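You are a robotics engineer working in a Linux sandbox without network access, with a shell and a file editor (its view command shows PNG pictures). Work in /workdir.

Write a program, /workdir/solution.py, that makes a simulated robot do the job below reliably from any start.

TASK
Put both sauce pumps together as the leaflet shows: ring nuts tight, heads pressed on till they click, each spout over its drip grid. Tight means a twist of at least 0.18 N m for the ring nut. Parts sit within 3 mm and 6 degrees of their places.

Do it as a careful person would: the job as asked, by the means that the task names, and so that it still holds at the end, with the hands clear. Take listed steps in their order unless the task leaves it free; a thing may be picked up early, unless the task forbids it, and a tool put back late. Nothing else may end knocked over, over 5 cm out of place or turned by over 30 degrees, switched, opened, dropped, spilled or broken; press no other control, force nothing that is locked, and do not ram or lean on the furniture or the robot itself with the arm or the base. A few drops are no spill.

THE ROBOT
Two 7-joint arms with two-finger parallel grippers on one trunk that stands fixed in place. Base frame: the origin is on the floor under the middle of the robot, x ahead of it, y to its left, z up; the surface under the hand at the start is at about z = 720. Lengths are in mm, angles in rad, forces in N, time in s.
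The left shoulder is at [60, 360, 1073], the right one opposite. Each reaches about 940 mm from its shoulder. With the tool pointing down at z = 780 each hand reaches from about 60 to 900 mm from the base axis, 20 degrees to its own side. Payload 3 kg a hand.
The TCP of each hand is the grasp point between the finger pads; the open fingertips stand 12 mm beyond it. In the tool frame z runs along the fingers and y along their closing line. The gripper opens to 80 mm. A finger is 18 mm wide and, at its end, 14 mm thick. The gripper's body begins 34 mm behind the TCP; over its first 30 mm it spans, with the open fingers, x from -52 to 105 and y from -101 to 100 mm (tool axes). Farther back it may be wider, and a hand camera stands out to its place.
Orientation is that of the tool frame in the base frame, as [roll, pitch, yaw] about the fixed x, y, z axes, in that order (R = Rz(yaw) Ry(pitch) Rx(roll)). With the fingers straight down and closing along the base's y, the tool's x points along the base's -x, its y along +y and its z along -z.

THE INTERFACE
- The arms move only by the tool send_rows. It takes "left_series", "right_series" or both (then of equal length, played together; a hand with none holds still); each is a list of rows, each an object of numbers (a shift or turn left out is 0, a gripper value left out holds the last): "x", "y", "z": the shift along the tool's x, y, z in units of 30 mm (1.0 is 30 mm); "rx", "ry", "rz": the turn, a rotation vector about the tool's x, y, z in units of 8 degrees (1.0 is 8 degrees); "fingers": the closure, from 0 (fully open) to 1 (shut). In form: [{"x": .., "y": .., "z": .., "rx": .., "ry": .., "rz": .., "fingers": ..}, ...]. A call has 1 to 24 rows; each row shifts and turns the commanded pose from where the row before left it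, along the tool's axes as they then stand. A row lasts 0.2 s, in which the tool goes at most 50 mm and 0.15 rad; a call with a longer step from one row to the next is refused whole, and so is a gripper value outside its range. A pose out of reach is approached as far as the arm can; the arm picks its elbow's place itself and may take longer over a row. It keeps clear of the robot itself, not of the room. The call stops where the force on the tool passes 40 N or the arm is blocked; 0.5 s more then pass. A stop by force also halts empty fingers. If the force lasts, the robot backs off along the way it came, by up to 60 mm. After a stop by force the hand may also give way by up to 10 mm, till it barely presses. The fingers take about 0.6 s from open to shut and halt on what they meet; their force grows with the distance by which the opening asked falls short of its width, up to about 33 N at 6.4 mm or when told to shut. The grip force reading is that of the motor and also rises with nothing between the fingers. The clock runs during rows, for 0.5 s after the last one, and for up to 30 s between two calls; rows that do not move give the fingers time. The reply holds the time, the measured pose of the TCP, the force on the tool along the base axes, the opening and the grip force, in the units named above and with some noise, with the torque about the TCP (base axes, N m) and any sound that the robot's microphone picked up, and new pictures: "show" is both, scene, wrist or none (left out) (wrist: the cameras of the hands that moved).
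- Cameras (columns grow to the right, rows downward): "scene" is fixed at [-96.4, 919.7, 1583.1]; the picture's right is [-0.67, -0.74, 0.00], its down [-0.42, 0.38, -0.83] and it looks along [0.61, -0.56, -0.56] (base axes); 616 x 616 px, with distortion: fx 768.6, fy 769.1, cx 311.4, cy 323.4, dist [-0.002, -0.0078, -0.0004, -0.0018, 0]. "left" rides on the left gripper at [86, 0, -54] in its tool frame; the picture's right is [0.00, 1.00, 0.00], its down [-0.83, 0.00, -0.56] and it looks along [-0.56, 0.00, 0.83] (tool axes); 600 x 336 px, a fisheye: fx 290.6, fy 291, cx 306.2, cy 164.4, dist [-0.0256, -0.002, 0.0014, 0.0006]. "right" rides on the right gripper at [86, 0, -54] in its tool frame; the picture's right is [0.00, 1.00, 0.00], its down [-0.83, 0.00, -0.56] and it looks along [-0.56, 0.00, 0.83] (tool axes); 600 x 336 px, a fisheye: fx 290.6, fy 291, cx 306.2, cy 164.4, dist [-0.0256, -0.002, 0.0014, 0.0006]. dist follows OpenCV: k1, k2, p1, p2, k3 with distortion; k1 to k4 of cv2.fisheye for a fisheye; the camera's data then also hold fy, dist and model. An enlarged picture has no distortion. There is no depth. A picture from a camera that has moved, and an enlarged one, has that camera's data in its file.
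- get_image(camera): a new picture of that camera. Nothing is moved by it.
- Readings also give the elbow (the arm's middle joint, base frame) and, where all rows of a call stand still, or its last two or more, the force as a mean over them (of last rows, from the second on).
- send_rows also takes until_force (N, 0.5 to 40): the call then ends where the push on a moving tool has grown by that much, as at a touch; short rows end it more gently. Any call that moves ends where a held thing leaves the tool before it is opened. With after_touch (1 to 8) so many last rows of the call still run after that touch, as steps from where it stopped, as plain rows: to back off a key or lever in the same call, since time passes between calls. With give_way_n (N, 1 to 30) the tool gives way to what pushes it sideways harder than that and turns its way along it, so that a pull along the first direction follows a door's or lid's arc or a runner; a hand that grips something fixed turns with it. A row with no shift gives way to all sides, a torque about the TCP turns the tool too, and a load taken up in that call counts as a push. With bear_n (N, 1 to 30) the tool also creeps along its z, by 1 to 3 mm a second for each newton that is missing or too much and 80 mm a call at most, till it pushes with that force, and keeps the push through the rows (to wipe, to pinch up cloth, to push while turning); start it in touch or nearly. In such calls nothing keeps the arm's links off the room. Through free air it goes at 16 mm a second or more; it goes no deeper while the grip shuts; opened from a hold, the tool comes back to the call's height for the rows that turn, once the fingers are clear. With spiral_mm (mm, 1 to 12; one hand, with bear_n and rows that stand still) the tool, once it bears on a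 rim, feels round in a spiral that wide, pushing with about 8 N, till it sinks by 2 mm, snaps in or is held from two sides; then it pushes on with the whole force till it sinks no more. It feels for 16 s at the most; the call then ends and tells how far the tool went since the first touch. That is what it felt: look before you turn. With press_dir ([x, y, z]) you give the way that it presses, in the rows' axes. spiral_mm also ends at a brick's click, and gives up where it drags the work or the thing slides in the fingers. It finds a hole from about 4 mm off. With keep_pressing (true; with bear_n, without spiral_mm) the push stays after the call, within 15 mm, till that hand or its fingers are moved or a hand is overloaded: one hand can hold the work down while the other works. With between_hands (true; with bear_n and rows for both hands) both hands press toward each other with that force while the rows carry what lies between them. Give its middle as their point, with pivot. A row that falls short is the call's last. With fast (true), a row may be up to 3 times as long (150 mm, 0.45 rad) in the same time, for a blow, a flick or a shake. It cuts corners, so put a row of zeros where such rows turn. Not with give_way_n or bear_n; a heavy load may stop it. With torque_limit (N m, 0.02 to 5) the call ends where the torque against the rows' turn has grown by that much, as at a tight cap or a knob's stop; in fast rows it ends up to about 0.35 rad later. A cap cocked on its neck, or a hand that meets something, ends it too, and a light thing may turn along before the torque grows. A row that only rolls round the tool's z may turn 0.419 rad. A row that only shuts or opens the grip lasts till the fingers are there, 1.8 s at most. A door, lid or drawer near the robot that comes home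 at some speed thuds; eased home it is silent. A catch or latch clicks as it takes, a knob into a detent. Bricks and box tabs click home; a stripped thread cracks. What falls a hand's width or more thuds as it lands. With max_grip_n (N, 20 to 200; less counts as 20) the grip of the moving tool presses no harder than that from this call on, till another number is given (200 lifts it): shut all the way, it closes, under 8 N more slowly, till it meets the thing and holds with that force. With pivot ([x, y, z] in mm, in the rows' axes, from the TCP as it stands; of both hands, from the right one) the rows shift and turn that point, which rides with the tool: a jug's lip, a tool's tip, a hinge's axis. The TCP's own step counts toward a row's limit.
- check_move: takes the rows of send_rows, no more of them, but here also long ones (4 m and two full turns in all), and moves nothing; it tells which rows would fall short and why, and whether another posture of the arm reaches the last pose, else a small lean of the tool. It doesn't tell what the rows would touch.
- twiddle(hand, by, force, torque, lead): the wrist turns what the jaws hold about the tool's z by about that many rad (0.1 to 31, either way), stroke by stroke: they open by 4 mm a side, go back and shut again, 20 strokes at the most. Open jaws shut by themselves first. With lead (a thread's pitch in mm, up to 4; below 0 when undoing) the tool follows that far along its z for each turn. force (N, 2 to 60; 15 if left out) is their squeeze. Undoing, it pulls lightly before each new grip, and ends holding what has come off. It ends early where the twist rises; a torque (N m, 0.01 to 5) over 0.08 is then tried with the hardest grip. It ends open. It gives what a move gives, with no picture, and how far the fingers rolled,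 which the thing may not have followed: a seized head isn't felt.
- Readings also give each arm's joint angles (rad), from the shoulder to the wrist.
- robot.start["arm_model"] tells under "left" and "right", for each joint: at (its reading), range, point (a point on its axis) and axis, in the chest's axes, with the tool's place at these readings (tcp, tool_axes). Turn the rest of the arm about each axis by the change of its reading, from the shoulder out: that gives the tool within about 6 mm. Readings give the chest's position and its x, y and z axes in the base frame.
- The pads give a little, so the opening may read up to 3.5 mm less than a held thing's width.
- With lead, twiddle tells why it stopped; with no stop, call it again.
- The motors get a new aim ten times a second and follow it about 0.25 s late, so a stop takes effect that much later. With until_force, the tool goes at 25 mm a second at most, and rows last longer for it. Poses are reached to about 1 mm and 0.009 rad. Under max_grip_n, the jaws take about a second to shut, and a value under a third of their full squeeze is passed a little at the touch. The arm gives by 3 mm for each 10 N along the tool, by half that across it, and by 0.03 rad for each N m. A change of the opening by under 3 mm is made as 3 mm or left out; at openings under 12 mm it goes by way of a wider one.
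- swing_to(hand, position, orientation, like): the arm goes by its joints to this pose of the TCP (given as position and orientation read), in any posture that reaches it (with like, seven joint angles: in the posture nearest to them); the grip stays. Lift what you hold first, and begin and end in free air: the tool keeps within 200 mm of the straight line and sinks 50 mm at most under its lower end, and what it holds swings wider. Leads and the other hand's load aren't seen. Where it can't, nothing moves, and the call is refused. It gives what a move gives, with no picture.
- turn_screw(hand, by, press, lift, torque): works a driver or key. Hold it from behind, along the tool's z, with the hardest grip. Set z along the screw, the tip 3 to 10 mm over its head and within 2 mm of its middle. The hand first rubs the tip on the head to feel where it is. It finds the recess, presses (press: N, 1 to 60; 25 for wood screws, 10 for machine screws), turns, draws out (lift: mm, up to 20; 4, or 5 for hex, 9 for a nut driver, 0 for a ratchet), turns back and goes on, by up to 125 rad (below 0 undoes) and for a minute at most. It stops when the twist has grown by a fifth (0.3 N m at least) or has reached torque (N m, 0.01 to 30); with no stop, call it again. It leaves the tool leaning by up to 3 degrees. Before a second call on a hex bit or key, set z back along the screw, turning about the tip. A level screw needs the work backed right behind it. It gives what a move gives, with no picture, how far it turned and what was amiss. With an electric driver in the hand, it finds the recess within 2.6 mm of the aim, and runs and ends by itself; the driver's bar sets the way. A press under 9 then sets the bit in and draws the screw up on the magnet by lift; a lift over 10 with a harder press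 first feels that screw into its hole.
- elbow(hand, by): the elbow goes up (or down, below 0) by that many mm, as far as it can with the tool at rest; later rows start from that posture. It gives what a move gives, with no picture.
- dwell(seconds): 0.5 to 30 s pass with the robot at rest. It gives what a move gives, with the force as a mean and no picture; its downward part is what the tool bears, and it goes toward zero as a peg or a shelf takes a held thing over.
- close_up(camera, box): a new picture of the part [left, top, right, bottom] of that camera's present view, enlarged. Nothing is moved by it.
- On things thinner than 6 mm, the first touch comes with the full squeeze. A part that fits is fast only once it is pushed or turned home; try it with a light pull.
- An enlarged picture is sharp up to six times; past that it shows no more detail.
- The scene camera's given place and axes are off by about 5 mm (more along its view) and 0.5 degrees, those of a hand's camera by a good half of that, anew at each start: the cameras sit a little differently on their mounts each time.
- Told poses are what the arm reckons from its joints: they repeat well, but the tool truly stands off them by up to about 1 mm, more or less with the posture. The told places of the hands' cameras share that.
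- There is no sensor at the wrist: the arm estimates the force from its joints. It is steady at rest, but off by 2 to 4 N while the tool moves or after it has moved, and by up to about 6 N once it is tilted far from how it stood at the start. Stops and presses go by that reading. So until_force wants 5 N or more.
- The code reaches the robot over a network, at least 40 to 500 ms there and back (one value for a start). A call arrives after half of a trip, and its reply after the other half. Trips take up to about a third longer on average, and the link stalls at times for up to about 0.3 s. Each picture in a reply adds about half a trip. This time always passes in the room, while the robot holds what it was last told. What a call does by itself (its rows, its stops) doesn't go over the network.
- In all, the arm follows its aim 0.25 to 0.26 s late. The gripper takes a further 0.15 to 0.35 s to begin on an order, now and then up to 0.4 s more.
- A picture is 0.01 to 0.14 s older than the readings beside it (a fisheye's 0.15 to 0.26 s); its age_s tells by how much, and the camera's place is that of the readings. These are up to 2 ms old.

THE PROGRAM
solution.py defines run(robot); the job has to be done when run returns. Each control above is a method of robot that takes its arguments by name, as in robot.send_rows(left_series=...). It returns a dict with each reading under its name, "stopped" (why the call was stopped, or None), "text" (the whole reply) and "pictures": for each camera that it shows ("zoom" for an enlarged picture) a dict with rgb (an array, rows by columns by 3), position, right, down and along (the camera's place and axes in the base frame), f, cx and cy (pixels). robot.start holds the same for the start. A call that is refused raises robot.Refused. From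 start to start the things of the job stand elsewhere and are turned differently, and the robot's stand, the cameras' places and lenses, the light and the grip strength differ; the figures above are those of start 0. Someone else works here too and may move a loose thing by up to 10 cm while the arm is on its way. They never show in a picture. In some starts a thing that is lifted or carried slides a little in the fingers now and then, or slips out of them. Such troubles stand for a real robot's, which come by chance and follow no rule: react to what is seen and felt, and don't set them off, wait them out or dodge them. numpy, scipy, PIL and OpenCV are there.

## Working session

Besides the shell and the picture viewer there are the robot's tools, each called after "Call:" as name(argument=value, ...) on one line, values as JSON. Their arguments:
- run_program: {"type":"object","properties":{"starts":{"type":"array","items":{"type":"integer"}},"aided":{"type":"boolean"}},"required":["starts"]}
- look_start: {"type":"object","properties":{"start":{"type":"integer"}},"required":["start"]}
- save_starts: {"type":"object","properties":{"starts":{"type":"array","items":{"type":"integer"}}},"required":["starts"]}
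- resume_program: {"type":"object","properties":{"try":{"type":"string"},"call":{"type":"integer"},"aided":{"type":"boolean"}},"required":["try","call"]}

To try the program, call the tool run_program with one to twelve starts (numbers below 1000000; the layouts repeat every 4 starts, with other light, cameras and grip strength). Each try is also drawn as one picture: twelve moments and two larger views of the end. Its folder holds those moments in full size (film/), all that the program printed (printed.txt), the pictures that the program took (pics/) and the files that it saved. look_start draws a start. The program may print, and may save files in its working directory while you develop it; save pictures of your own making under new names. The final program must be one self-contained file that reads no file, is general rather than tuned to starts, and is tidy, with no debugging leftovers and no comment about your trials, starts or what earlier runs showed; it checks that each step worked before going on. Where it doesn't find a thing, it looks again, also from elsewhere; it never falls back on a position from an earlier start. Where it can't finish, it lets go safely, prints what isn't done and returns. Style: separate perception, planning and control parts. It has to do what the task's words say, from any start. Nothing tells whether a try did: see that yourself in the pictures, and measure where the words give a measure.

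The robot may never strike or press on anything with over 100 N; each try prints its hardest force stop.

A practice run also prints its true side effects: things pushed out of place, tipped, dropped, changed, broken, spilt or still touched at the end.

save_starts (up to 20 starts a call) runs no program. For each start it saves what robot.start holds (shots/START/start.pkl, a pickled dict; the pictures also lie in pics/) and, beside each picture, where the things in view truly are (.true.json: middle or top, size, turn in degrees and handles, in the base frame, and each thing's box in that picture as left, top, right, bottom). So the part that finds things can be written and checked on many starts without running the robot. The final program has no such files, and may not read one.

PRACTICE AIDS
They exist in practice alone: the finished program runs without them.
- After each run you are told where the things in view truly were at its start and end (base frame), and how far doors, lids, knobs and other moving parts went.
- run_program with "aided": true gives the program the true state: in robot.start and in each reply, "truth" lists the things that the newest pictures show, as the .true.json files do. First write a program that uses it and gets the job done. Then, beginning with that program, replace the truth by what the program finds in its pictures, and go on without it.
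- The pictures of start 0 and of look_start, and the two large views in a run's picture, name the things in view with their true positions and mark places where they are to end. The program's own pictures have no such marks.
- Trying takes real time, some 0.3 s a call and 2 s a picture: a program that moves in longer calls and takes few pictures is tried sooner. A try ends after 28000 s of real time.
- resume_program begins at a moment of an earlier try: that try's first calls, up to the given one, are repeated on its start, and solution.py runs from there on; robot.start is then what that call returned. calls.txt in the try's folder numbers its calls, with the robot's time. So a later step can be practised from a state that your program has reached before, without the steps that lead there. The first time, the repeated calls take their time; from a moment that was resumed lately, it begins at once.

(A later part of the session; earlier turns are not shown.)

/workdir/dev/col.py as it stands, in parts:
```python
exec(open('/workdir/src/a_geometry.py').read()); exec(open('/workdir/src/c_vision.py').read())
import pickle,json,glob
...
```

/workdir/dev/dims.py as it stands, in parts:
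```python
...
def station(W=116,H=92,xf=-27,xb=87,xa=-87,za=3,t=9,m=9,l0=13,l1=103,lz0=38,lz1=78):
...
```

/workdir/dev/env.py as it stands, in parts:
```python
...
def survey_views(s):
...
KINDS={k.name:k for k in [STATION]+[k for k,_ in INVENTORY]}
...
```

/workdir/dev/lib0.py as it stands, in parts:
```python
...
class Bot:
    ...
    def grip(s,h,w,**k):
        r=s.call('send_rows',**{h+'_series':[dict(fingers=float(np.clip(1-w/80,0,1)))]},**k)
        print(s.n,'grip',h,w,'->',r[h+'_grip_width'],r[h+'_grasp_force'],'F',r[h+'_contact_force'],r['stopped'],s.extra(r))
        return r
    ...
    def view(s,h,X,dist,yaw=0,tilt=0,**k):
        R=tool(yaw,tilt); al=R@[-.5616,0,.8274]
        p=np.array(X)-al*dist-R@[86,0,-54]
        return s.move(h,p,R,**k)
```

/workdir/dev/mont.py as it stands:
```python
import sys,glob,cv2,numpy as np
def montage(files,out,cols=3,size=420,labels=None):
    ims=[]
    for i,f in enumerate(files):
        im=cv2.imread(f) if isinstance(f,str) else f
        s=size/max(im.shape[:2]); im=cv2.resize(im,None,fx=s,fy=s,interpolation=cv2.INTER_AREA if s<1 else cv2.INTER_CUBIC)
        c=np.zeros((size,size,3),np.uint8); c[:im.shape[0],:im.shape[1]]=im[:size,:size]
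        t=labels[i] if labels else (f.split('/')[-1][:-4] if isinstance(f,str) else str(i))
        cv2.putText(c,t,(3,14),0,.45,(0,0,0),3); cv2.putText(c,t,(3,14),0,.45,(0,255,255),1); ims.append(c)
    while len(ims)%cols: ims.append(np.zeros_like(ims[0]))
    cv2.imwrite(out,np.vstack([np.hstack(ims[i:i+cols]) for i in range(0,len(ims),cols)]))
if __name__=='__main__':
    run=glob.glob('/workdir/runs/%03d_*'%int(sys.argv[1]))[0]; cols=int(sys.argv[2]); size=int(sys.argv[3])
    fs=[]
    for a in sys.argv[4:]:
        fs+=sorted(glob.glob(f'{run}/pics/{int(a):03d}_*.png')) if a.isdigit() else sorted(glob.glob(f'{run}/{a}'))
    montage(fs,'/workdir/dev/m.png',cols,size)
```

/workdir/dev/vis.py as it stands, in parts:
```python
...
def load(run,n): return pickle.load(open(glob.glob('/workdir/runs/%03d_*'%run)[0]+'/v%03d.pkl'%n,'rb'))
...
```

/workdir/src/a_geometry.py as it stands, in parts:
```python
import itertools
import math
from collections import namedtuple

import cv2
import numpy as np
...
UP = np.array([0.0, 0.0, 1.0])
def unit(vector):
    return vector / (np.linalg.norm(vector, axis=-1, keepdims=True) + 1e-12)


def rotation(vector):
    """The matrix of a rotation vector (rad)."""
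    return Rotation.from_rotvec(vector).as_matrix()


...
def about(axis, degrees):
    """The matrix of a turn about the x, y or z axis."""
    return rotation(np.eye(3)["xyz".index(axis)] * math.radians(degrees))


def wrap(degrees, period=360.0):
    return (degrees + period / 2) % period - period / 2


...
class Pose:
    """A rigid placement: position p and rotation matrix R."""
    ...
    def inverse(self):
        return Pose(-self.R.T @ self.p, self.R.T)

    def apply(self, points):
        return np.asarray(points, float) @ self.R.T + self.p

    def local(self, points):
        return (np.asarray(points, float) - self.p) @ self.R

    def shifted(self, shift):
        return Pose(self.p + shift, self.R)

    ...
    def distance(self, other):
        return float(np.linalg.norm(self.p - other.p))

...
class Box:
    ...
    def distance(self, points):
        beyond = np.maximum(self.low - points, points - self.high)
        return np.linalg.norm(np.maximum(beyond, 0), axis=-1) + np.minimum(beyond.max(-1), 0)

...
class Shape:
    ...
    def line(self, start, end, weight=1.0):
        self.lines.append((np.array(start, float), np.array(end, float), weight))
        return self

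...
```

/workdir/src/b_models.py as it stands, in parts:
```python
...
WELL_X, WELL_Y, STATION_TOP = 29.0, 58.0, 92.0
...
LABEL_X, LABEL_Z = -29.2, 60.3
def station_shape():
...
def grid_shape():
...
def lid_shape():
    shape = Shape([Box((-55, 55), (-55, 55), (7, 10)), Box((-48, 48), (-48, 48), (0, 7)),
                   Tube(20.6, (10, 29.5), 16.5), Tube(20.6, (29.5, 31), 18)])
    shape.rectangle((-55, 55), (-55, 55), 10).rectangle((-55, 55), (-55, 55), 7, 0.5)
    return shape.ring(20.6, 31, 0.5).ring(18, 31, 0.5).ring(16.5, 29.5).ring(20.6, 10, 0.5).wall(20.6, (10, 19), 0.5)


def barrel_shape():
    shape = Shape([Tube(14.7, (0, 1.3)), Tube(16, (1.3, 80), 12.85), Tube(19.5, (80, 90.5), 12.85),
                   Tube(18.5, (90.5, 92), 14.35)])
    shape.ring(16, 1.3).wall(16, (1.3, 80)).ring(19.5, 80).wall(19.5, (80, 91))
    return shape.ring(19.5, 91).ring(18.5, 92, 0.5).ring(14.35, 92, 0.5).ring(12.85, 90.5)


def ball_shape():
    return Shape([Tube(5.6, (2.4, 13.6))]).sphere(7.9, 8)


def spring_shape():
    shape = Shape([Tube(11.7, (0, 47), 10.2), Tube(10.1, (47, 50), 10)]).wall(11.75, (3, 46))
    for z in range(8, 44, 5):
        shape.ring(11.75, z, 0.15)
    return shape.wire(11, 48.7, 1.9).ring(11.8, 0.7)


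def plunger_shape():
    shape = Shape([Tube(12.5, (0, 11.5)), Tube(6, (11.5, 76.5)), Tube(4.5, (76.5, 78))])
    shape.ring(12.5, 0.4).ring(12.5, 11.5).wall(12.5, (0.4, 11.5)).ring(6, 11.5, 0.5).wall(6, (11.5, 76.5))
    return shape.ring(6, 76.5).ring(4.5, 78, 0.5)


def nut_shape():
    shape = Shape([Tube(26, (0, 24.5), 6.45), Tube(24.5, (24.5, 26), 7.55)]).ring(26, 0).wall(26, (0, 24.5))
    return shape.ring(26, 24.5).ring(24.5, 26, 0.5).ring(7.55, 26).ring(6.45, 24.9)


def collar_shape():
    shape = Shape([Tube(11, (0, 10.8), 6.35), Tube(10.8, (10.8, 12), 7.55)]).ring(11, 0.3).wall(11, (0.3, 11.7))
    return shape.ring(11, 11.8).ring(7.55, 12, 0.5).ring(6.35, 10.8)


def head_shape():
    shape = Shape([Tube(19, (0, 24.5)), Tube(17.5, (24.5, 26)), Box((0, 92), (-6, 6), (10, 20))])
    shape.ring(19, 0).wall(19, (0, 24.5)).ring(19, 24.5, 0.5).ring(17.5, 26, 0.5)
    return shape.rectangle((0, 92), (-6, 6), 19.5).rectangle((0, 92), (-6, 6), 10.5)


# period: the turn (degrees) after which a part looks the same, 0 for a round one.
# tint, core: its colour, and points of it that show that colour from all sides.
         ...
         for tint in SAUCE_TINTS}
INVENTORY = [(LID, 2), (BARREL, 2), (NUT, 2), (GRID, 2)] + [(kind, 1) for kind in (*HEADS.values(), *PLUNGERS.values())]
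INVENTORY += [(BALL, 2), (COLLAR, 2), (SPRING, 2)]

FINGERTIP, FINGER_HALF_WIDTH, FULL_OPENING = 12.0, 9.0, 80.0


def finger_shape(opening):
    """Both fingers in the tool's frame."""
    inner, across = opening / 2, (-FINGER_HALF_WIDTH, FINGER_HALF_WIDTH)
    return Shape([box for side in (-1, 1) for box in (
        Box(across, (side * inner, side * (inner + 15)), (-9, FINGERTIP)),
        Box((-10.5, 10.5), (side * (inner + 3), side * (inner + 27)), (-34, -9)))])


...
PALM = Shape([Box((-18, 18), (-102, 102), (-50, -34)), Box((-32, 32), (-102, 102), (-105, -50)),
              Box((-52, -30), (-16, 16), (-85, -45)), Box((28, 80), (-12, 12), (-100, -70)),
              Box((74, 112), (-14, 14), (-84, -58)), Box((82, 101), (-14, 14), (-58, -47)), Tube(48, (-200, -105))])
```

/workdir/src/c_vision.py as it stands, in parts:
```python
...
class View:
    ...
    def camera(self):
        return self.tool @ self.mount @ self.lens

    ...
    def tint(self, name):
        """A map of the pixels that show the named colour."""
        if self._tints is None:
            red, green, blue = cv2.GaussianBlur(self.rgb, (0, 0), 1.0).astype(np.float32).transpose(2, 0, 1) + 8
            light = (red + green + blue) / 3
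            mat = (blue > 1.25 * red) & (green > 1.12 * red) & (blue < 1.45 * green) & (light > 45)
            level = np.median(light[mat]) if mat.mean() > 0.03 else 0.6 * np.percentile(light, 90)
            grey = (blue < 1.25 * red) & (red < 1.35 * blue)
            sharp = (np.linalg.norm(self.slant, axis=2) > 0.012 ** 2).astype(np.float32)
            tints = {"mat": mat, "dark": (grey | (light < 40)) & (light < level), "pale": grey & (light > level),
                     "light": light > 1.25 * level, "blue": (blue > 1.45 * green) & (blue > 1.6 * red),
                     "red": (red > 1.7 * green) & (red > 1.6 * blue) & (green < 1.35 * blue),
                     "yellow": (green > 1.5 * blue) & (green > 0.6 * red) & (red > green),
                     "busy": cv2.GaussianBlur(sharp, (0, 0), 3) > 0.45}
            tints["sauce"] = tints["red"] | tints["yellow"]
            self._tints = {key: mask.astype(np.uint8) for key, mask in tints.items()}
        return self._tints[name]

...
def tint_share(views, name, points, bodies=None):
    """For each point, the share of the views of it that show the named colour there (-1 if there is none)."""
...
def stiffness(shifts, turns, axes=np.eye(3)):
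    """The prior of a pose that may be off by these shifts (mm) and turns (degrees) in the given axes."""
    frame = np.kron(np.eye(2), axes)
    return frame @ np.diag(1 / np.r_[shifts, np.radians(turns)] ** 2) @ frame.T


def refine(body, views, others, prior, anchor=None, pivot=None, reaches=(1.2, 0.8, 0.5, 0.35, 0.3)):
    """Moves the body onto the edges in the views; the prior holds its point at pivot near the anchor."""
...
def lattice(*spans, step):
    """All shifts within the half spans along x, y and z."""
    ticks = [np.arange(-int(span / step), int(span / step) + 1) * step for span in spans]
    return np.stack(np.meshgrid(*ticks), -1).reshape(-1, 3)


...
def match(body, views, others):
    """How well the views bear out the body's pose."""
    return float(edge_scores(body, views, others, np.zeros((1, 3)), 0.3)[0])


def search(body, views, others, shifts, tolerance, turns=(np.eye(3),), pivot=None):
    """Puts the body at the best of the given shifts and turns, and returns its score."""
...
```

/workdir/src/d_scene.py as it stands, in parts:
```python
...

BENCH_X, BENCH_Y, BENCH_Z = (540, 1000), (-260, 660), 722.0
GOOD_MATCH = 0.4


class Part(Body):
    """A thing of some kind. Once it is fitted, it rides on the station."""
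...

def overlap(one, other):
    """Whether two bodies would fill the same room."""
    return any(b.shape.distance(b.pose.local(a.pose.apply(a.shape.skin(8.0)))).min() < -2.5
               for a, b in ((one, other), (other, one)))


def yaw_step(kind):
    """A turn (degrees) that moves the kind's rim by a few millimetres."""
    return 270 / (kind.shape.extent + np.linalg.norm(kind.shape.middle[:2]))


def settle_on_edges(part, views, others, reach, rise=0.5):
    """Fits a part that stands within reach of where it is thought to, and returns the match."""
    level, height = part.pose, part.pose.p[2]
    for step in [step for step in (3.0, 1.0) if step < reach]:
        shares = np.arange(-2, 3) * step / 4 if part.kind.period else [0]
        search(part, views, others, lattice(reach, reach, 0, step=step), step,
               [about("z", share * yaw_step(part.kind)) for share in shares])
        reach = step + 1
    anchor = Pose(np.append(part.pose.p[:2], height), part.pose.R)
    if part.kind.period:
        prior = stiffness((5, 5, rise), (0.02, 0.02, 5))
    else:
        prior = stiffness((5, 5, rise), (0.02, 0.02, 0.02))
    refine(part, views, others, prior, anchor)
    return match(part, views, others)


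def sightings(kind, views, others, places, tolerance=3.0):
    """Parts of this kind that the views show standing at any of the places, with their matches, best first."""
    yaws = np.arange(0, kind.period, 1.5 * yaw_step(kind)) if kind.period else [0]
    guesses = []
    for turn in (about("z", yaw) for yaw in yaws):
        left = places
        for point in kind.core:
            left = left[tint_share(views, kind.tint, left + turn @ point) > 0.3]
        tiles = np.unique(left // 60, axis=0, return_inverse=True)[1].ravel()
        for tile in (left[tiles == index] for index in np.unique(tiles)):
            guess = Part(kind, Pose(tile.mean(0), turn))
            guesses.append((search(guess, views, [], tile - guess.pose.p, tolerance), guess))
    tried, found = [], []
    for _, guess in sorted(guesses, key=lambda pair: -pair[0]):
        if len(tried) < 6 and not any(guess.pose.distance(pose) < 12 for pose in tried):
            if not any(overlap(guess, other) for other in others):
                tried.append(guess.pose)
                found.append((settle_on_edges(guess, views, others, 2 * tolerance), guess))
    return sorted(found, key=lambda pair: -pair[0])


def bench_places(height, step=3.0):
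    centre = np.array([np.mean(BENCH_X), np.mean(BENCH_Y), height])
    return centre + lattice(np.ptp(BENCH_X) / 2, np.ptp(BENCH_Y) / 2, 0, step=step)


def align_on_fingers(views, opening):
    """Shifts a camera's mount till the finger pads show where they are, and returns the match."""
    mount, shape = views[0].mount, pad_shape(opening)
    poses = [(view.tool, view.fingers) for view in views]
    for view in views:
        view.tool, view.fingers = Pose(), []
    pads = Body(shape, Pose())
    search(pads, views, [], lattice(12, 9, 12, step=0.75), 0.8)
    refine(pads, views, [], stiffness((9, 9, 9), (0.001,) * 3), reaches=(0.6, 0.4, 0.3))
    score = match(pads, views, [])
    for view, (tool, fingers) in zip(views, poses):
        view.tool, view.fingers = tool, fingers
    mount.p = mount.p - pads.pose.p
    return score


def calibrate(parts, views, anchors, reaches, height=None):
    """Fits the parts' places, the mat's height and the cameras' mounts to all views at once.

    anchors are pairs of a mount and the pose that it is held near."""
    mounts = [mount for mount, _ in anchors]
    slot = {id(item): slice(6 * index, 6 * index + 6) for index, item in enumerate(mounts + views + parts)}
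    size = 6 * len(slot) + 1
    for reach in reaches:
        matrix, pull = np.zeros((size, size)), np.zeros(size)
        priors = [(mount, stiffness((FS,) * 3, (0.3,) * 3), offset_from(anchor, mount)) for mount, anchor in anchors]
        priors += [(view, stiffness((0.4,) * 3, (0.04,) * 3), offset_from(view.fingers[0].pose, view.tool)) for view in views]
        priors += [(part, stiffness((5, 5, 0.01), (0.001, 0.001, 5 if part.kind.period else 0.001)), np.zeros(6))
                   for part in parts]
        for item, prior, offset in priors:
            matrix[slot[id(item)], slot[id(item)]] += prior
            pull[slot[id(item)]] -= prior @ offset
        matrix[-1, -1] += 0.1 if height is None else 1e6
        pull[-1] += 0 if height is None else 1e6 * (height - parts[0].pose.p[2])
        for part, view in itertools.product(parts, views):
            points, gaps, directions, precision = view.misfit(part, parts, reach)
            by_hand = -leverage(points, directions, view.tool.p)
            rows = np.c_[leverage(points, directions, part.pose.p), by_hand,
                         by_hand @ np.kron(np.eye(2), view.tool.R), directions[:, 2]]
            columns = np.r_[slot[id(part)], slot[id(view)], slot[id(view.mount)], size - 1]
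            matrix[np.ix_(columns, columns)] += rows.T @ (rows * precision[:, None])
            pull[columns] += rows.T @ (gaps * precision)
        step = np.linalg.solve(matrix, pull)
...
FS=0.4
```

```bash
cd /workdir/src; python3 - <<'E'
s=open('d_scene.py').read()
s=s.replace("stiffness((FS,) * 3","stiffness((0.4,) * 3").replace("FS=0.4\n","")
s=s.replace('''def calibrate(parts, views, anchors, reaches, height=None):''','''def calibrate(parts, views, anchors, reaches):''')
s=s.replace('''        matrix[-1, -1] += 0.1 if height is None else 1e6
        pull[-1] += 0 if height is None else 1e6 * (height - parts[0].pose.p[2])
''','''        matrix[-1, -1] += 0.1
''')
s=s.replace("    level, height = part.pose, part.pose.p[2]\n","    height = part.pose.p[2]\n")
a=s.index("    if part.kind.period:\n        prior"); b=s.index("    return match(part, views, others)")
s=s[:a]+"    refine(part, views, others, stiffness((5, 5, rise), (0.02, 0.02, 5 if part.kind.period else 0.02)), anchor)\n"+s[b:]
s=s.replace('''BENCH_X, BENCH_Y, BENCH_Z = (540, 1000), (-260, 660), 722.0
''','''BENCH_X, BENCH_Y, BENCH_Z = (540, 1000), (-260, 660), 722.0
MAP_ORIGIN, MAP_SIZE, MAP_CELL = np.array([380.0, -440.0]), (380, 620), 2.0
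''')
s+='''

def map_cells(points):
    """The indices of the bench map's cells under the points."""
    cells = ((points[..., :2] - MAP_ORIGIN) / MAP_CELL + 0.5).astype(np.int32)
    return np.clip(cells[..., 0], 0, MAP_SIZE[0] - 1), np.clip(cells[..., 1], 0, MAP_SIZE[1] - 1)


def map_points(height):
    cells = np.indices(MAP_SIZE).reshape(2, -1).T
    return np.c_[MAP_ORIGIN + MAP_CELL * cells, np.full(len(cells), height)]


def map_ground(views, bodies, height):
    """Heights to keep over without the known things: 0 on the bare mat, a little on other flat ground,
    much on coloured clutter beside the mat and on the leaflet's stand behind it."""
    points = map_points(height)
    coarse = points.reshape(*MAP_SIZE, 3)[::2, ::2]

    def shares(tint):
        share = tint_share(views, tint, coarse.reshape(-1, 3), bodies).reshape(coarse.shape[:2])
        return np.kron(share, np.ones((2, 2)))

    mat, gaudy = shares("mat"), shares("gaudy")
    regions, _ = ndimage.label(ndimage.binary_opening(mat > 0.4, iterations=3))
    sizes = np.bincount(regions.ravel())[1:]
    cells = np.argwhere(np.isin(regions, 1 + np.flatnonzero(sizes > 0.1 * sizes.max())))
    outline = np.zeros(MAP_SIZE, np.uint8)
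    cv2.fillConvexPoly(outline, cv2.boxPoints(cv2.minAreaRect(cells[:, ::-1].astype(np.float32))).astype(np.int32), 1)
    covered = ndimage.binary_opening((mat >= 0) & (mat < 0.3), iterations=3)
    ground = np.where((outline > 0) & ~covered, 0.0, 0.5)
    ground[ndimage.binary_opening(gaudy > 0.5, iterations=4) & ~ndimage.binary_dilation(outline, iterations=10)] = 110
    behind = (np.arange(MAP_SIZE[0]) - cells[:, 0].max()) * MAP_CELL - 45
    return np.maximum(ground, 4 * behind[:, None])


class Scene:
    """What is known of the bench: the station, the parts and the ground under them."""

    def __init__(self):
        self.station, self.parts, self.ground = None, [], None

    @property
    def height(self):
        return BENCH_Z if self.station is None else self.station.pose.p[2]

    def bodies(self, *without):
        return [body for body in [self.station] + self.parts if body is not None and body not in without]

    def missing(self):
        counts = [(kind, count - sum(part.kind is kind for part in self.parts)) for kind, count in INVENTORY]
        return [(kind, count) for kind, count in counts if count > 0]

    def discover(self, views, anchors):
        """Adds whatever is still missing and shows in the views."""
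        if self.station is None:
            found = sightings(STATION, views, [], bench_places(BENCH_Z, 6.0), 5.0)
            if not found or found[0][0] < GOOD_MATCH:
                return
            self.station = found[0][1]
            calibrate([self.station], views, anchors, (4, 3, 2, 1.5, 1))
        for kind, count in self.missing():
            for score, part in sightings(kind, views, self.bodies(), bench_places(self.height + kind.stand)):
                if count and score > kind.sure and not any(overlap(part, other) for other in self.bodies()):
                    self.parts.append(part)
                    count -= 1
        calibrate(self.bodies(), views, anchors, (1.5, 1, 0.8))
        self.ground = map_ground(views, self.bodies(), self.height)

    def label_tint(self, views, side):
        """The colour of the label on that side of the station."""
        points = self.station.pose.apply([(LABEL_X, side * WELL_Y + y, LABEL_Z + z) for y in (-30, 0, 30) for z in (-14, 14)])
        return max(SAUCE_TINTS, key=lambda tint: tint_share(views, tint, points).mean())

    def move_station(self, pose):
        """Puts the station at a new pose, with all that is fitted to it."""
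        motion = pose @ self.station.pose.inverse()
        for body in [self.station] + [part for part in self.parts if part.fitted]:
            body.pose = motion @ body.pose


def find_in_hand(part, view, others, reach):
    """Fits a held part, which may have slid and swung between the pads, and returns the match."""
    tool, anchor = view.tool, part.pose
    for step in [step for step in (3.0, 1.0) if step < reach]:
        swings = np.arange(-int(reach / step), int(reach / step) + 1) * step / max(part.shape.extent * 1.5, 30)
        search(part, [view], others, lattice(reach, 1, reach, step=step) @ tool.R.T, step,
               [rotation(tool.R[:, 1] * angle) for angle in swings], tool.p)
        reach = step + 0.1
    if part.kind.period:
        search(part, [view], others, lattice(1, 1, 1, step=0.5), 0.7,
               [rotation(part.pose.axis * math.radians(share * yaw_step(part.kind))) for share in np.arange(-4, 5) / 4])
    across = np.cross(tool.R[:, 1], anchor.axis)
    prior = stiffness((8, 0.7, 8), (0.5, 10, 4 if part.kind.period else 0.01), np.c_[across, tool.R[:, 1], anchor.axis])
    refine(part, [view], others, prior, anchor, tool.p, reaches=(0.8, 0.6, 0.4, 0.3, 0.3))
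    return match(part, [view], others)
'''
s=s.replace('''        guesses = []
''','''        guesses = []
''')
open('d_scene.py','w').write(s)
s=open('c_vision.py').read()
s=s.replace('''            tints["sauce"] = tints["red"] | tints["yellow"]
''','''            tints["sauce"] = tints["red"] | tints["yellow"]
            tints["gaudy"] = ~mat & (np.maximum(red, green) > 1.35 * blue)
''')
open('c_vision.py','w').write(s)
s=open('b_models.py').read()
a=s.index('# period: the turn'); b=s.index('INVENTORY = ')
s=s[:a]+'''def cross_of(x, y, z):
    return (x, 0, z), (-x, 0, z), (0, y, z), (0, -y, z)


@dataclass(eq=False)
class Kind:
    name: str
    shape: Shape
    tint: str           # its colour
    core: tuple         # points of it that show that colour from all sides
    period: int = 0     # the turn (degrees) after which it looks the same; 0 if it is round
    stand: float = 0    # how high above the mat it waits
    sure: float = 0.48  # the match of its edges above which it counts as seen
    floor: float = 0    # how far down on it the fingertips reach
    widths: tuple = ()  # what the fingers span along its y and, if it has flat sides, along its x


SAUCE_TINTS = ("red", "yellow")
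STATION = Kind("station", station_shape(), "sauce", period=360,
               core=tuple((LABEL_X, y, LABEL_Z + z) for y in (-92, 92, -24, 24) for z in (13, -13)))
GRID = Kind("drip grid", grid_shape(), "dark", cross_of(13, 17, 8), period=180, floor=4.5, widths=(50, 40))
LID = Kind("lid", lid_shape(), "dark", tuple(itertools.product((-44, 44, 0), (-44, 44), [9])), period=90,
           floor=12, widths=(41.2,))
BARREL = Kind("barrel", barrel_shape(), "pale", ((0, 0, 45), (0, 0, 15), *cross_of(14, 14, 84)), floor=81.5, widths=(39,))
BALL = Kind("ball", ball_shape(), "blue", ((0, 0, 8),), stand=7, floor=0.5, widths=(16,))
SPRING = Kind("spring", spring_shape(), "busy", ((0, 0, 25), (0, 0, 10), (0, 0, 40)), sure=0.35, floor=32, widths=(24,))
NUT = Kind("ring nut", nut_shape(), "dark", cross_of(18, 18, 13), sure=0.55, floor=12, widths=(52,))
COLLAR = Kind("portion collar", collar_shape(), "light", cross_of(9, 9, 11), sure=0.55, floor=2.5, widths=(22,))
PLUNGERS = {tint: Kind(tint + " plunger", plunger_shape(), tint, ((0, 0, 6), (0, 0, 40), (0, 0, 70)), floor=54, widths=(12,))
            for tint in SAUCE_TINTS}
HEADS = {tint: Kind(tint + " head", head_shape(), tint, ((80, 0, 15), (45, 0, 15), *cross_of(13, 13, 13)), period=360,
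                    floor=5, widths=(38,)) for tint in SAUCE_TINTS}
'''+s[b:]
s=s.replace("def finger_shape(opening):","@functools.lru_cache(maxsize=None)\ndef finger_shape(opening):")
open('b_models.py','w').write(s)
s=open('c_vision.py').read()
s=s.replace("finger_shape(opening)","finger_shape(round(opening))")
open('c_vision.py','w').write(s)
s=open('a_geometry.py').read()
s=s.replace("import itertools\n","import functools\nimport itertools\n").replace("from collections import namedtuple\n","from collections import namedtuple\nfrom dataclasses import dataclass\n")
open('a_geometry.py','w').write(s)
E
cat > e_planning.py <<'E'


# ======================================================================================
# PLANNING: reach, clearance, grasps, viewpoints and places to hand a part over
# ======================================================================================

FINGER_PLAY = 5.0
YAW_STEP = 10


def tool_rotation(yaw, tilt):
    """Fingers down; a positive tilt points them along the yaw and lowers the camera."""
    return about("z", yaw) @ about("y", -tilt) @ np.diag([-1.0, 1.0, -1.0])


def placed(points, positions, rotations):
    """The points of a body at each of many poses."""
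    return np.matmul(points.astype(np.float32), rotations.astype(np.float32).transpose(0, 2, 1)) + positions[:, None]


class Arm:
    """Where an arm reaches and in which posture, from the robot's model of it."""

    def __init__(self, start, side):
        model = start["arm_model"][side]
        joints = np.array(model["point"], float)
        hand, spindle = model["tcp"] - joints[5], np.array(model["axis"][6])
        self.sign = 1 if side == "left" else -1
        self.shoulder = start["chest position"] + joints[1] @ np.array(start["chest axes"])
        self.upper, self.fore = np.linalg.norm(joints[3] - joints[1]), np.linalg.norm(joints[5] - joints[3])
        self.length, self.offset = abs(hand @ spindle), np.linalg.norm(np.cross(hand, spindle))
        self.twist_range = np.degrees(model["range"][6])

    def wrist(self, positions, rotations):
        """The wrist's place from the shoulder, and the last joint's angle (degrees)."""
        axis, back = rotations[..., 2], -rotations[..., 0]
        flange = positions - self.length * axis - self.shoulder
        outward = unit(flange - (flange * axis).sum(-1, keepdims=True) * axis)
        twist = self.sign * np.degrees(np.arctan2((np.cross(back, outward) * axis).sum(-1), (back * outward).sum(-1)))
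        middle = self.twist_range.mean()
        return flange - self.offset * outward, middle + wrap(twist - middle)

    def slack(self, positions, rotations):
        """How far (mm) the arm is from being stretched straight."""
        return self.upper + self.fore - np.linalg.norm(self.wrist(positions, rotations)[0], axis=-1)

    def strain(self, positions, rotations, rise=0.0):
        """The cost of tool poses, and of rising from them; infinite beyond reach."""
        slack = np.minimum(self.slack(positions, rotations), self.slack(positions + rise * UP, rotations))
        twist = self.wrist(positions, rotations)[1]
        spare = np.minimum(twist - self.twist_range[0], self.twist_range[1] - twist)
        cost = (20 / np.maximum(slack, 1)) ** 2 + (twist / 130) ** 2 + (12 / np.maximum(spare, 1)) ** 2
        return np.where((slack > 4) & (spare > 10), cost, np.inf)

    def within_reach(self, pose):
        """The pose, drawn in towards the shoulder as far as needed."""
        while self.slack(pose.p, pose.R) < 4:
            pose = pose.shifted(2 * unit((self.shoulder - pose.p) * [1, 1, 0]))
        return pose

    def posture(self, pose):
        """Joint angles near those that reach the pose with the elbow up."""
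        wrist, twist = self.wrist(pose.p, pose.R)
        span = min(np.linalg.norm(wrist), self.upper + self.fore - 1)
        at_shoulder = math.acos((self.upper ** 2 + span ** 2 - self.fore ** 2) / (2 * self.upper * span))
        at_elbow = math.acos((self.upper ** 2 + self.fore ** 2 - span ** 2) / (2 * self.upper * self.fore))
        lean = math.acos(wrist[2] / np.linalg.norm(wrist)) - at_shoulder - 0.255
        bend = math.pi - at_elbow + 0.467
        tilt = math.asin(pose.axis @ unit(wrist * [1, 1, 0]))
        return [-self.sign * math.atan2(wrist[1], wrist[0]), lean, 0.0, bend, 0.0, math.pi - lean - bend + tilt,
                math.radians(twist)]


class Relief:
    """Distances from whatever stands on the bench, each thing taken as solid from its top down."""

    LAYER, LAYERS, FAR = 2.0, 120, 60

    def __init__(self, scene, *without):
        self.base, self.heights = scene.height, scene.ground.copy()
        for body in scene.bodies(*without):
            points = body.pose.apply(body.shape.skin(1.4))
            np.maximum.at(self.heights, map_cells(points), points[:, 2] - self.base)

    @functools.cached_property
    def distances(self):
        """Layer by layer, the distances sideways and in any direction."""
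        beside, around = [], []
        for layer in range(self.LAYERS):
            free = (self.heights <= layer * self.LAYER).astype(np.uint8)
            gaps = (cv2.distanceTransform(free, cv2.DIST_L2, 3) - 0.5) * MAP_CELL
            beside.append(np.clip(gaps, 0, self.FAR if layer else 0).astype(np.uint8))
            around.append(np.minimum(beside[-1], around[-1] + int(self.LAYER)) if layer else beside[-1])
        return np.array(beside), np.array(around)

    def clearance(self, points, sideways=False):
        """The smallest distance of each row of points."""
        layers = np.clip((points[..., 2] - self.base) / self.LAYER + 0.45, 0, self.LAYERS - 1).astype(np.int32)
        return self.distances[0 if sideways else 1][(layers, *map_cells(points))].min(-1).astype(float)

    def crowding(self, positions, rotations, opening):
        """The cost of hand poses for their nearness to things; infinite if they would touch."""
        fingers = self.clearance(placed(finger_shape(round(opening)).skin(6.0), positions, rotations), sideways=True)
        palm = self.clearance(placed(PALM.skin(11.0), positions, rotations))
        cost = (5 / np.maximum(fingers, 0.1)) ** 2 + (10 / np.maximum(palm, 0.1)) ** 2
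        return np.where((fingers >= 2) & (palm >= 4), cost, np.inf)

    def top(self, start, end, radius):
        """The greatest height within the radius of a way over the bench."""
        strip = np.zeros(MAP_SIZE, np.uint8)
        ends = [tuple(int(index) for index in map_cells(point)[::-1]) for point in (start, end)]
        cv2.line(strip, *ends, 1, int(2 * radius / MAP_CELL))
        return self.base + self.heights[strip > 0].max()


class Grasps:
    """The ways to hold a kind of part, as tool poses in its frame, in rows of one yaw each."""

    def __init__(self, kind):
        self.kind, flat = kind, len(kind.widths) > 1
        self.yaw_step = 90 if flat else YAW_STEP
        yaws, offsets = np.arange(0, 360, self.yaw_step), (0, -5, 5, -10, 10) if flat else (0, -4, 4)
        ways = [(yaw, tilt, offset) for yaw in yaws for tilt in range(-50, 51, 5) for offset in offsets]
        self.rows, self.tilts = len(yaws), np.array([tilt for _, tilt, _ in ways])
        self.widths = np.array([kind.widths[yaw // 90 % len(kind.widths)] for yaw, _, _ in ways])
        self.rotations = np.array([tool_rotation(yaw, tilt) for yaw, tilt, _ in ways])
        self.positions = np.array([about("z", yaw)[:, 0] * offset for yaw, _, offset in ways])
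        lean = np.radians(np.abs(self.tilts))
        self.positions[:, 2] = kind.floor + FINGERTIP * np.cos(lean) + FINGER_HALF_WIDTH * np.sin(lean)
        self.costs = (self.tilts / 30) ** 2 + np.array([(offset / max(offsets)) ** 2 for _, _, offset in ways])
        for width in kind.widths:
            hand = np.vstack([finger_shape(round(width + 2 * FINGER_PLAY)).skin(8.0), PALM.skin(20.0)])
            hand = hand[np.linalg.norm(hand, axis=1) < 130]
            which = np.flatnonzero(self.widths == width)
            touching = kind.shape.distance(placed(hand, self.positions[which], self.rotations[which])).min(1) < 1.5
            self.costs[which[touching]] = np.inf

    @staticmethod
    @functools.lru_cache(maxsize=None)
    def of(kind):
        return Grasps(kind)

    def pose(self, index):
        return Pose(self.positions[index], self.rotations[index])

    def site_costs(self, arm, pose, relief, wanted=True):
        """The cost of each grasp with the part at this pose."""
        positions, rotations = pose.apply(self.positions), pose.R @ self.rotations
        costs = np.where(np.isfinite(self.costs) & wanted, arm.strain(positions, rotations, rise=90), np.inf)
        for width in self.kind.widths:
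            which = np.flatnonzero(np.isfinite(costs) & (self.widths == width))
            costs[which] += relief.crowding(positions[which], rotations[which], width + 2 * FINGER_PLAY)
        return costs

    def turns(self):
        """By how many rows the part can be turned and look the same."""
        return range(0, self.rows, max(self.kind.period // self.yaw_step, 1))

    def best_turn(self, costs):
        """For each grasp, the least of the costs over the turns that leave the part looking the same."""
        rolled = np.array([np.roll(costs.reshape(self.rows, -1), -turn, 0).ravel() for turn in self.turns()])
        return rolled.min(0), np.array(self.turns())[rolled.argmin(0)] * self.yaw_step


Transfer = namedtuple("Transfer", "cost hand grasp width goal")


def plan_transfer(hand, kind, source_costs, goal, relief):
    """The best way for one hand to bring a part to a goal, given what each grasp costs at its source."""
    grasps = Grasps.of(kind)
    goal_costs = grasps.site_costs(hand.arm, goal, relief, np.isfinite(grasps.best_turn(source_costs)[0]))
    goal_costs, turns = grasps.best_turn(goal_costs)
    costs = source_costs + goal_costs + grasps.costs
    best = int(costs.argmin())
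    return Transfer(costs[best], hand, grasps.pose(best), grasps.widths[best], goal @ Pose(R=about("z", turns[best])))


def free_spots(kind, relief, near):
    """Poses on the bare mat with room for a part, spread out, the roomiest near a point first."""
    shape, spots = kind.shape, []
    skin = shape.skin(5.0)
    bare = ndimage.distance_transform_edt(relief.heights == 0) * MAP_CELL
    places = map_points(relief.base).reshape(*MAP_SIZE, 3)[::2, ::2][bare[::2, ::2] > 8]
    for yaw in range(0, kind.period, 15) if kind.period else [0]:
        turned = skin @ about("z", yaw).T
        foot = turned[skin[:, 2] < 0.5][::3]
        left = places[bare[map_cells(places[:, None] + foot)].min(1) > 3]
        room = relief.clearance(left[:, None] + turned[::4] + 2 * UP, sideways=True)
        worth = np.minimum(room, 45) - 0.05 * np.linalg.norm(left - near, axis=1)
        spots += [(value, Pose(place, about("z", yaw))) for value, place, gap in zip(worth, left, room) if gap >= 4]
    chosen = []
    for _, spot in sorted(spots, key=lambda pair: -pair[0]):
        if all(spot.distance(other) > 25 for other in chosen):
            chosen.append(spot)
            yield spot


def plan_route(hands, part, goal, relief):
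    """The next transfer that brings a part to its goal, and whether it ends there or on the mat for another grip."""
    grasps = Grasps.of(part.kind)
    sources = {hand: grasps.site_costs(hand.arm, part.pose, relief) for hand in hands}
    direct = min((plan_transfer(hand, part.kind, sources[hand], goal, relief) for hand in hands), key=lambda t: t.cost)
    best, cost = direct, direct.cost
    if cost > RELAY_COST + 6:
        arrivals = {hand: grasps.site_costs(hand.arm, goal, relief) for hand in hands}
        finisher = min(hands, key=lambda hand: arrivals[hand].min())
        between = np.mean([hand.arm.shoulder for hand in hands], axis=0) * [0, 1, 0] + [BENCH_X[0], 0, relief.base]
        for spot in itertools.islice(free_spots(part.kind, relief, between), 10):
            first = min((plan_transfer(hand, part.kind, sources[hand], spot, relief) for hand in hands), key=lambda t: t.cost)
            if first.cost + RELAY_COST < cost:
                second = plan_transfer(finisher, part.kind, arrivals[finisher], spot, relief)
                if first.cost + second.cost + RELAY_COST < cost:
                    best, cost = first, first.cost + second.cost + RELAY_COST
    return (best, best is direct) if np.isfinite(cost) else (None, False)


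RELAY_COST = 6.0


@functools.lru_cache(maxsize=None)
def looking_poses():
    """Tool poses about a point that have it in the camera's picture, with the directions and lengths of their sight."""
    positions, rotations, sights, spans = [], [], [], []
    for yaw, tilt in itertools.product(range(0, 360, YAW_STEP), range(-40, 21, 10)):
        turn = tool_rotation(yaw, tilt)
        for angle, span in itertools.product(np.radians([20, 30, 40]), (150, 190, 240, 300, 380)):
            sight = turn @ [-math.sin(angle), 0, math.cos(angle)]
            positions.append(-span * sight - turn @ LENS)
            rotations.append(turn)
            sights.append(sight)
            spans.append(span)
    return np.array(positions), np.array(rotations), np.array(sights), np.array(spans)


def plan_look(arm, point, relief, like, slant=30.0, span=190, avoid=(), hang=FINGERTIP):
    """A tool pose near the rotation like that sees a point from about that slant and span, unlike the sights to avoid."""
    offsets, rotations, sights, spans = looking_poses()
    positions = point + offsets
    slants = np.degrees(np.arccos(-sights[:, 2]))
    turn = np.degrees(np.arccos(np.clip((np.einsum("nij,ij->n", rotations, like) - 1) / 2, -1, 1)))
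    costs = arm.strain(positions, rotations) + (np.log(spans / span) / 0.4) ** 2 + turn / 30
    costs += ((slants - slant) / (3 + slant / 2)) ** 2
    for sight in avoid:
        costs += 25 * np.exp((sights @ sight - 1) / 0.08)
    costs[positions[:, 2] - hang < relief.base + TALLEST_PART + 10] = np.inf
    best = np.argsort(costs)[:400]
    hand = np.vstack([finger_shape(round(FULL_OPENING)).skin(10.0), PALM.skin(20.0)])
    room = relief.clearance(placed(hand, positions[best], rotations[best]) - (hang - FINGERTIP) * UP)
    rays = point - sights[best, None] * np.arange(30, 150, 4)[:, None]
    costs = costs[best] + np.where(room < 20, np.inf, 0) + 10 * (relief.clearance(rays) < 2)
    index = best[costs.argmin()]
    return Pose(positions[index], rotations[index]) if np.isfinite(costs.min()) else None
E
python3 - <<'E'
s=open('b_models.py').read()
s=s.replace("FULL_OPENING = 12.0, 9.0, 80.0\n","FULL_OPENING = 12.0, 9.0, 80.0\nLENS = np.array([86.0, 0.0, -54.0])\n")
s=s.replace("INVENTORY += [(BALL, 2), (COLLAR, 2), (SPRING, 2)]\n","INVENTORY += [(BALL, 2), (COLLAR, 2), (SPRING, 2)]\nTALLEST_PART = 92.0\n")
open('b_models.py','w').write(s)
E
cd ../dev; cat > t6.py <<'E'
from env import *
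s=int(sys.argv[1]); V,mounts=survey_views(s); t=time.time()
align_on_fingers(V[:3],80),align_on_fingers(V[3:],80)
sc=Scene(); sc.discover(V,[(m,Pose(m.p)) for m in mounts.values()]); print(sc.missing(),sc.height,sc.label_tint(V,1),time.time()-t)
pickle.dump(([(p.kind.name,p.pose.p,p.pose.R) for p in sc.bodies()],sc.ground),open(f'lay{s%4}.pkl','wb'))
R=Relief(sc); im=np.where(R.heights==0,0,np.clip(60+R.heights*1.5,0,255)).astype(np.uint8); cv2.imwrite(f'g{s%4}.png',im[::-1,::-1])
E
sed -i 's/^def layout.*$//' env.py; cat >> env.py <<'E'
def layout(i):
    P,g=pickle.load(open(f'/workdir/dev/lay{i}.pkl','rb')); sc=Scene(); P=[Part(KINDS[n],Pose(p,R)) for n,p,R in P]; sc.station,sc.parts,sc.ground=P[0],P[1:],g; return sc
E
(python3 t6.py 8; python3 t6.py 17)& (python3 t6.py 10; python3 t6.py 3); wait; python3 -c "
import cv2,numpy as np
I=[cv2.imread(f'g{i}.png') for i in range(4)]; cv2.imwrite('m.png',np.vstack([np.hstack(I[:2]),np.hstack(I[2:])]))"
```

```text
[(Kind(name='ball', shape=<env.Shape object at 0x7f22fe365350>, tint='blue', core=((0, 0, 8),), period=0, stand=7, sure=0.48, floor=0.5, widths=(16,)), 1)] 722.7857694482474 red 39.811177015304565
[] 722.9205242237908 red 40.21824598312378
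[(Kind(name='barrel', shape=<env.Shape object at 0x7fd373ef10f0>, tint='pale', core=((0, 0, 45), (0, 0, 15), (14, 0, 84), (-14, 0, 84), (0, 14, 84), (0, -14, 84)), period=0, stand=0, sure=0.48, floor=81.5, widths=(39,)), 1)] 722.1604774289902 red 38.08794617652893
[] 722.6403660083085 red 40.12377429008484
```

View /workdir/dev/m.png

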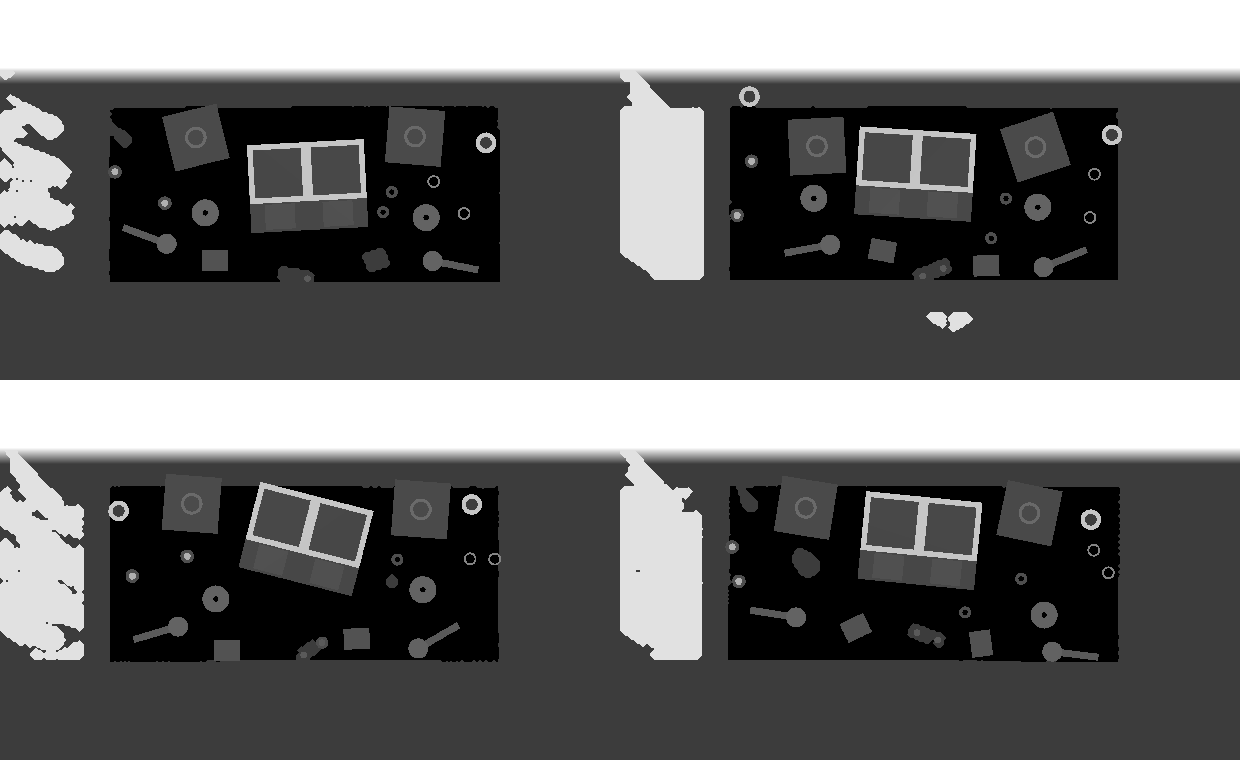

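```bash
cd /workdir/src; python3 - <<'E'
s=open('d_scene.py').read()
a=s.index('def overlap'); b=s.index('def yaw_step')
s=s[:a]+'''def overlap(one, other):
    """Whether two bodies would fill the same room."""
    return any(b.shape.distance(b.pose.local(np.vstack([a.pose.apply(a.shape.skin(8.0)), a.middle]))).min() < -2.5
               for a, b in ((one, other), (other, one)))


'''+s[b:]
s=s.replace('''    guesses = []
''','''    guesses = []
    for other in others:
        places = places[other.shape.distance(other.pose.local(places + 5 * UP)) > 3]
''')
a=s.index('def bench_places'); b=s.index('def align_on')
s=s[:a]+'''def places_within(low, high, height, step=3.0):
    return np.append((np.add(low, high)) / 2, height) + lattice(*np.subtract(high, low) / 2, 0, step=step)


'''+s[b:]
s=s.replace("BENCH_X, BENCH_Y, BENCH_Z = (540, 1000), (-260, 660), 722.0","BENCH_AREA, BENCH_Z = ((540, -260), (1000, 660)), 722.0")
s=s.replace("bench_places(BENCH_Z, 6.0)","places_within(*BENCH_AREA, BENCH_Z, 6.0)")
s=s.replace('''        for kind, count in self.missing():
            for score, part in sightings(kind, views, self.bodies(), bench_places(self.height + kind.stand)):
''','''            self.ground = map_ground(views, self.bodies(), self.height)
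        for kind, count in self.missing():
            for score, part in sightings(kind, views, self.bodies(), places_within(*self.area, self.height + kind.stand)):
''')
s=s.replace('''    def bodies(self, *without):''','''    @property
    def area(self):
        """The corners of the mat with a border round it."""
        mat = MAP_ORIGIN + MAP_CELL * np.argwhere(self.ground == 0)
        return mat.min(0) - 25, mat.max(0) + 45

    def bodies(self, *without):''')
s=s.replace('''    ground[ndimage.binary_opening(gaudy''','''    gaudy[:cells[:, 0].min()] = 0
    ground[ndimage.binary_opening(gaudy''')
open('d_scene.py','w').write(s)
s=open('e_planning.py').read()
s=s.replace("[BENCH_X[0], 0, relief.base]","[BENCH_AREA[0][0], 0, relief.base]")
open('e_planning.py','w').write(s)
E
cd ../dev; sed -i 's/print(sc.missing()/print(s,[k.name for k,_ in sc.missing()]/' t6.py; (python3 -m cProfile -s tottime t6.py 8 | head -24 | cut -c1-150; python3 t6.py 17)& (python3 t6.py 10; python3 t6.py 3); wait; python3 -c "
import cv2,numpy as np
I=[cv2.imread(f'g{i}.png')[40:320] for i in range(4)]; cv2.imwrite('m.png',np.vstack([np.hstack(I[:2]),np.hstack(I[2:])]))"
```

```text
10 [] 722.9225151010683 red 30.447893381118774
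8 ['ball'] 722.7861883668913 red 39.80513024330139
         18561732 function calls (18544880 primitive calls) in 40.932 seconds

   Ordered by: internal time

   ncalls  tottime  percall  cumtime  percall filename:lineno(function)
   669053    8.754    0.000    8.754    0.000 {method 'reduce' of 'numpy.ufunc' objects}
    67644    3.944    0.000    6.437    0.000 c_vision.py:53(project)
   175847    2.148    0.000    2.184    0.000 a_geometry.py:63(local)
   187083    1.842    0.000    5.434    0.000 a_geometry.py:218(add_line)
   508693    1.616    0.000    3.884    0.000 _linalg.py:2623(norm)
    33480    1.586    0.000    1.586    0.000 {remap}
    55425    1.250    0.000    3.322    0.000 a_geometry.py:108(blocks)
    41940    1.169    0.000    3.841    0.000 c_vision.py:62(inside)
     7758    1.063    0.000    8.320    0.001 c_vision.py:119(agreement)
   217323    0.869    0.000    1.208    0.000 a_geometry.py:54(__matmul__)
    51476    0.859    0.000    2.771    0.000 numeric.py:1556(cross)
    44370    0.834    0.000    0.896    0.000 a_geometry.py:223(add_ring)
    15912    0.794    0.000    1.851    0.000 a_geometry.py:131(blocks)
   244760    0.768    0.000    2.429    0.000 a_geometry.py:19(unit)
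   313160    0.686    0.000    1.064    0.000 numeric.py:1420(normalize_axis_tuple)
   187083    0.606    0.000    1.111    0.000 _shape_base_impl.py:1211(tile)
    13536    0.597    0.000    8.233    0.001 a_geometry.py:214(edges)
    13572    0.545    0.000   11.882    0.001 c_vision.py:72(sees)
3 ['barrel'] 722.1259466619035 red 31.43710446357727
17 [] 722.6414865496862 red 34.1379280090332
```

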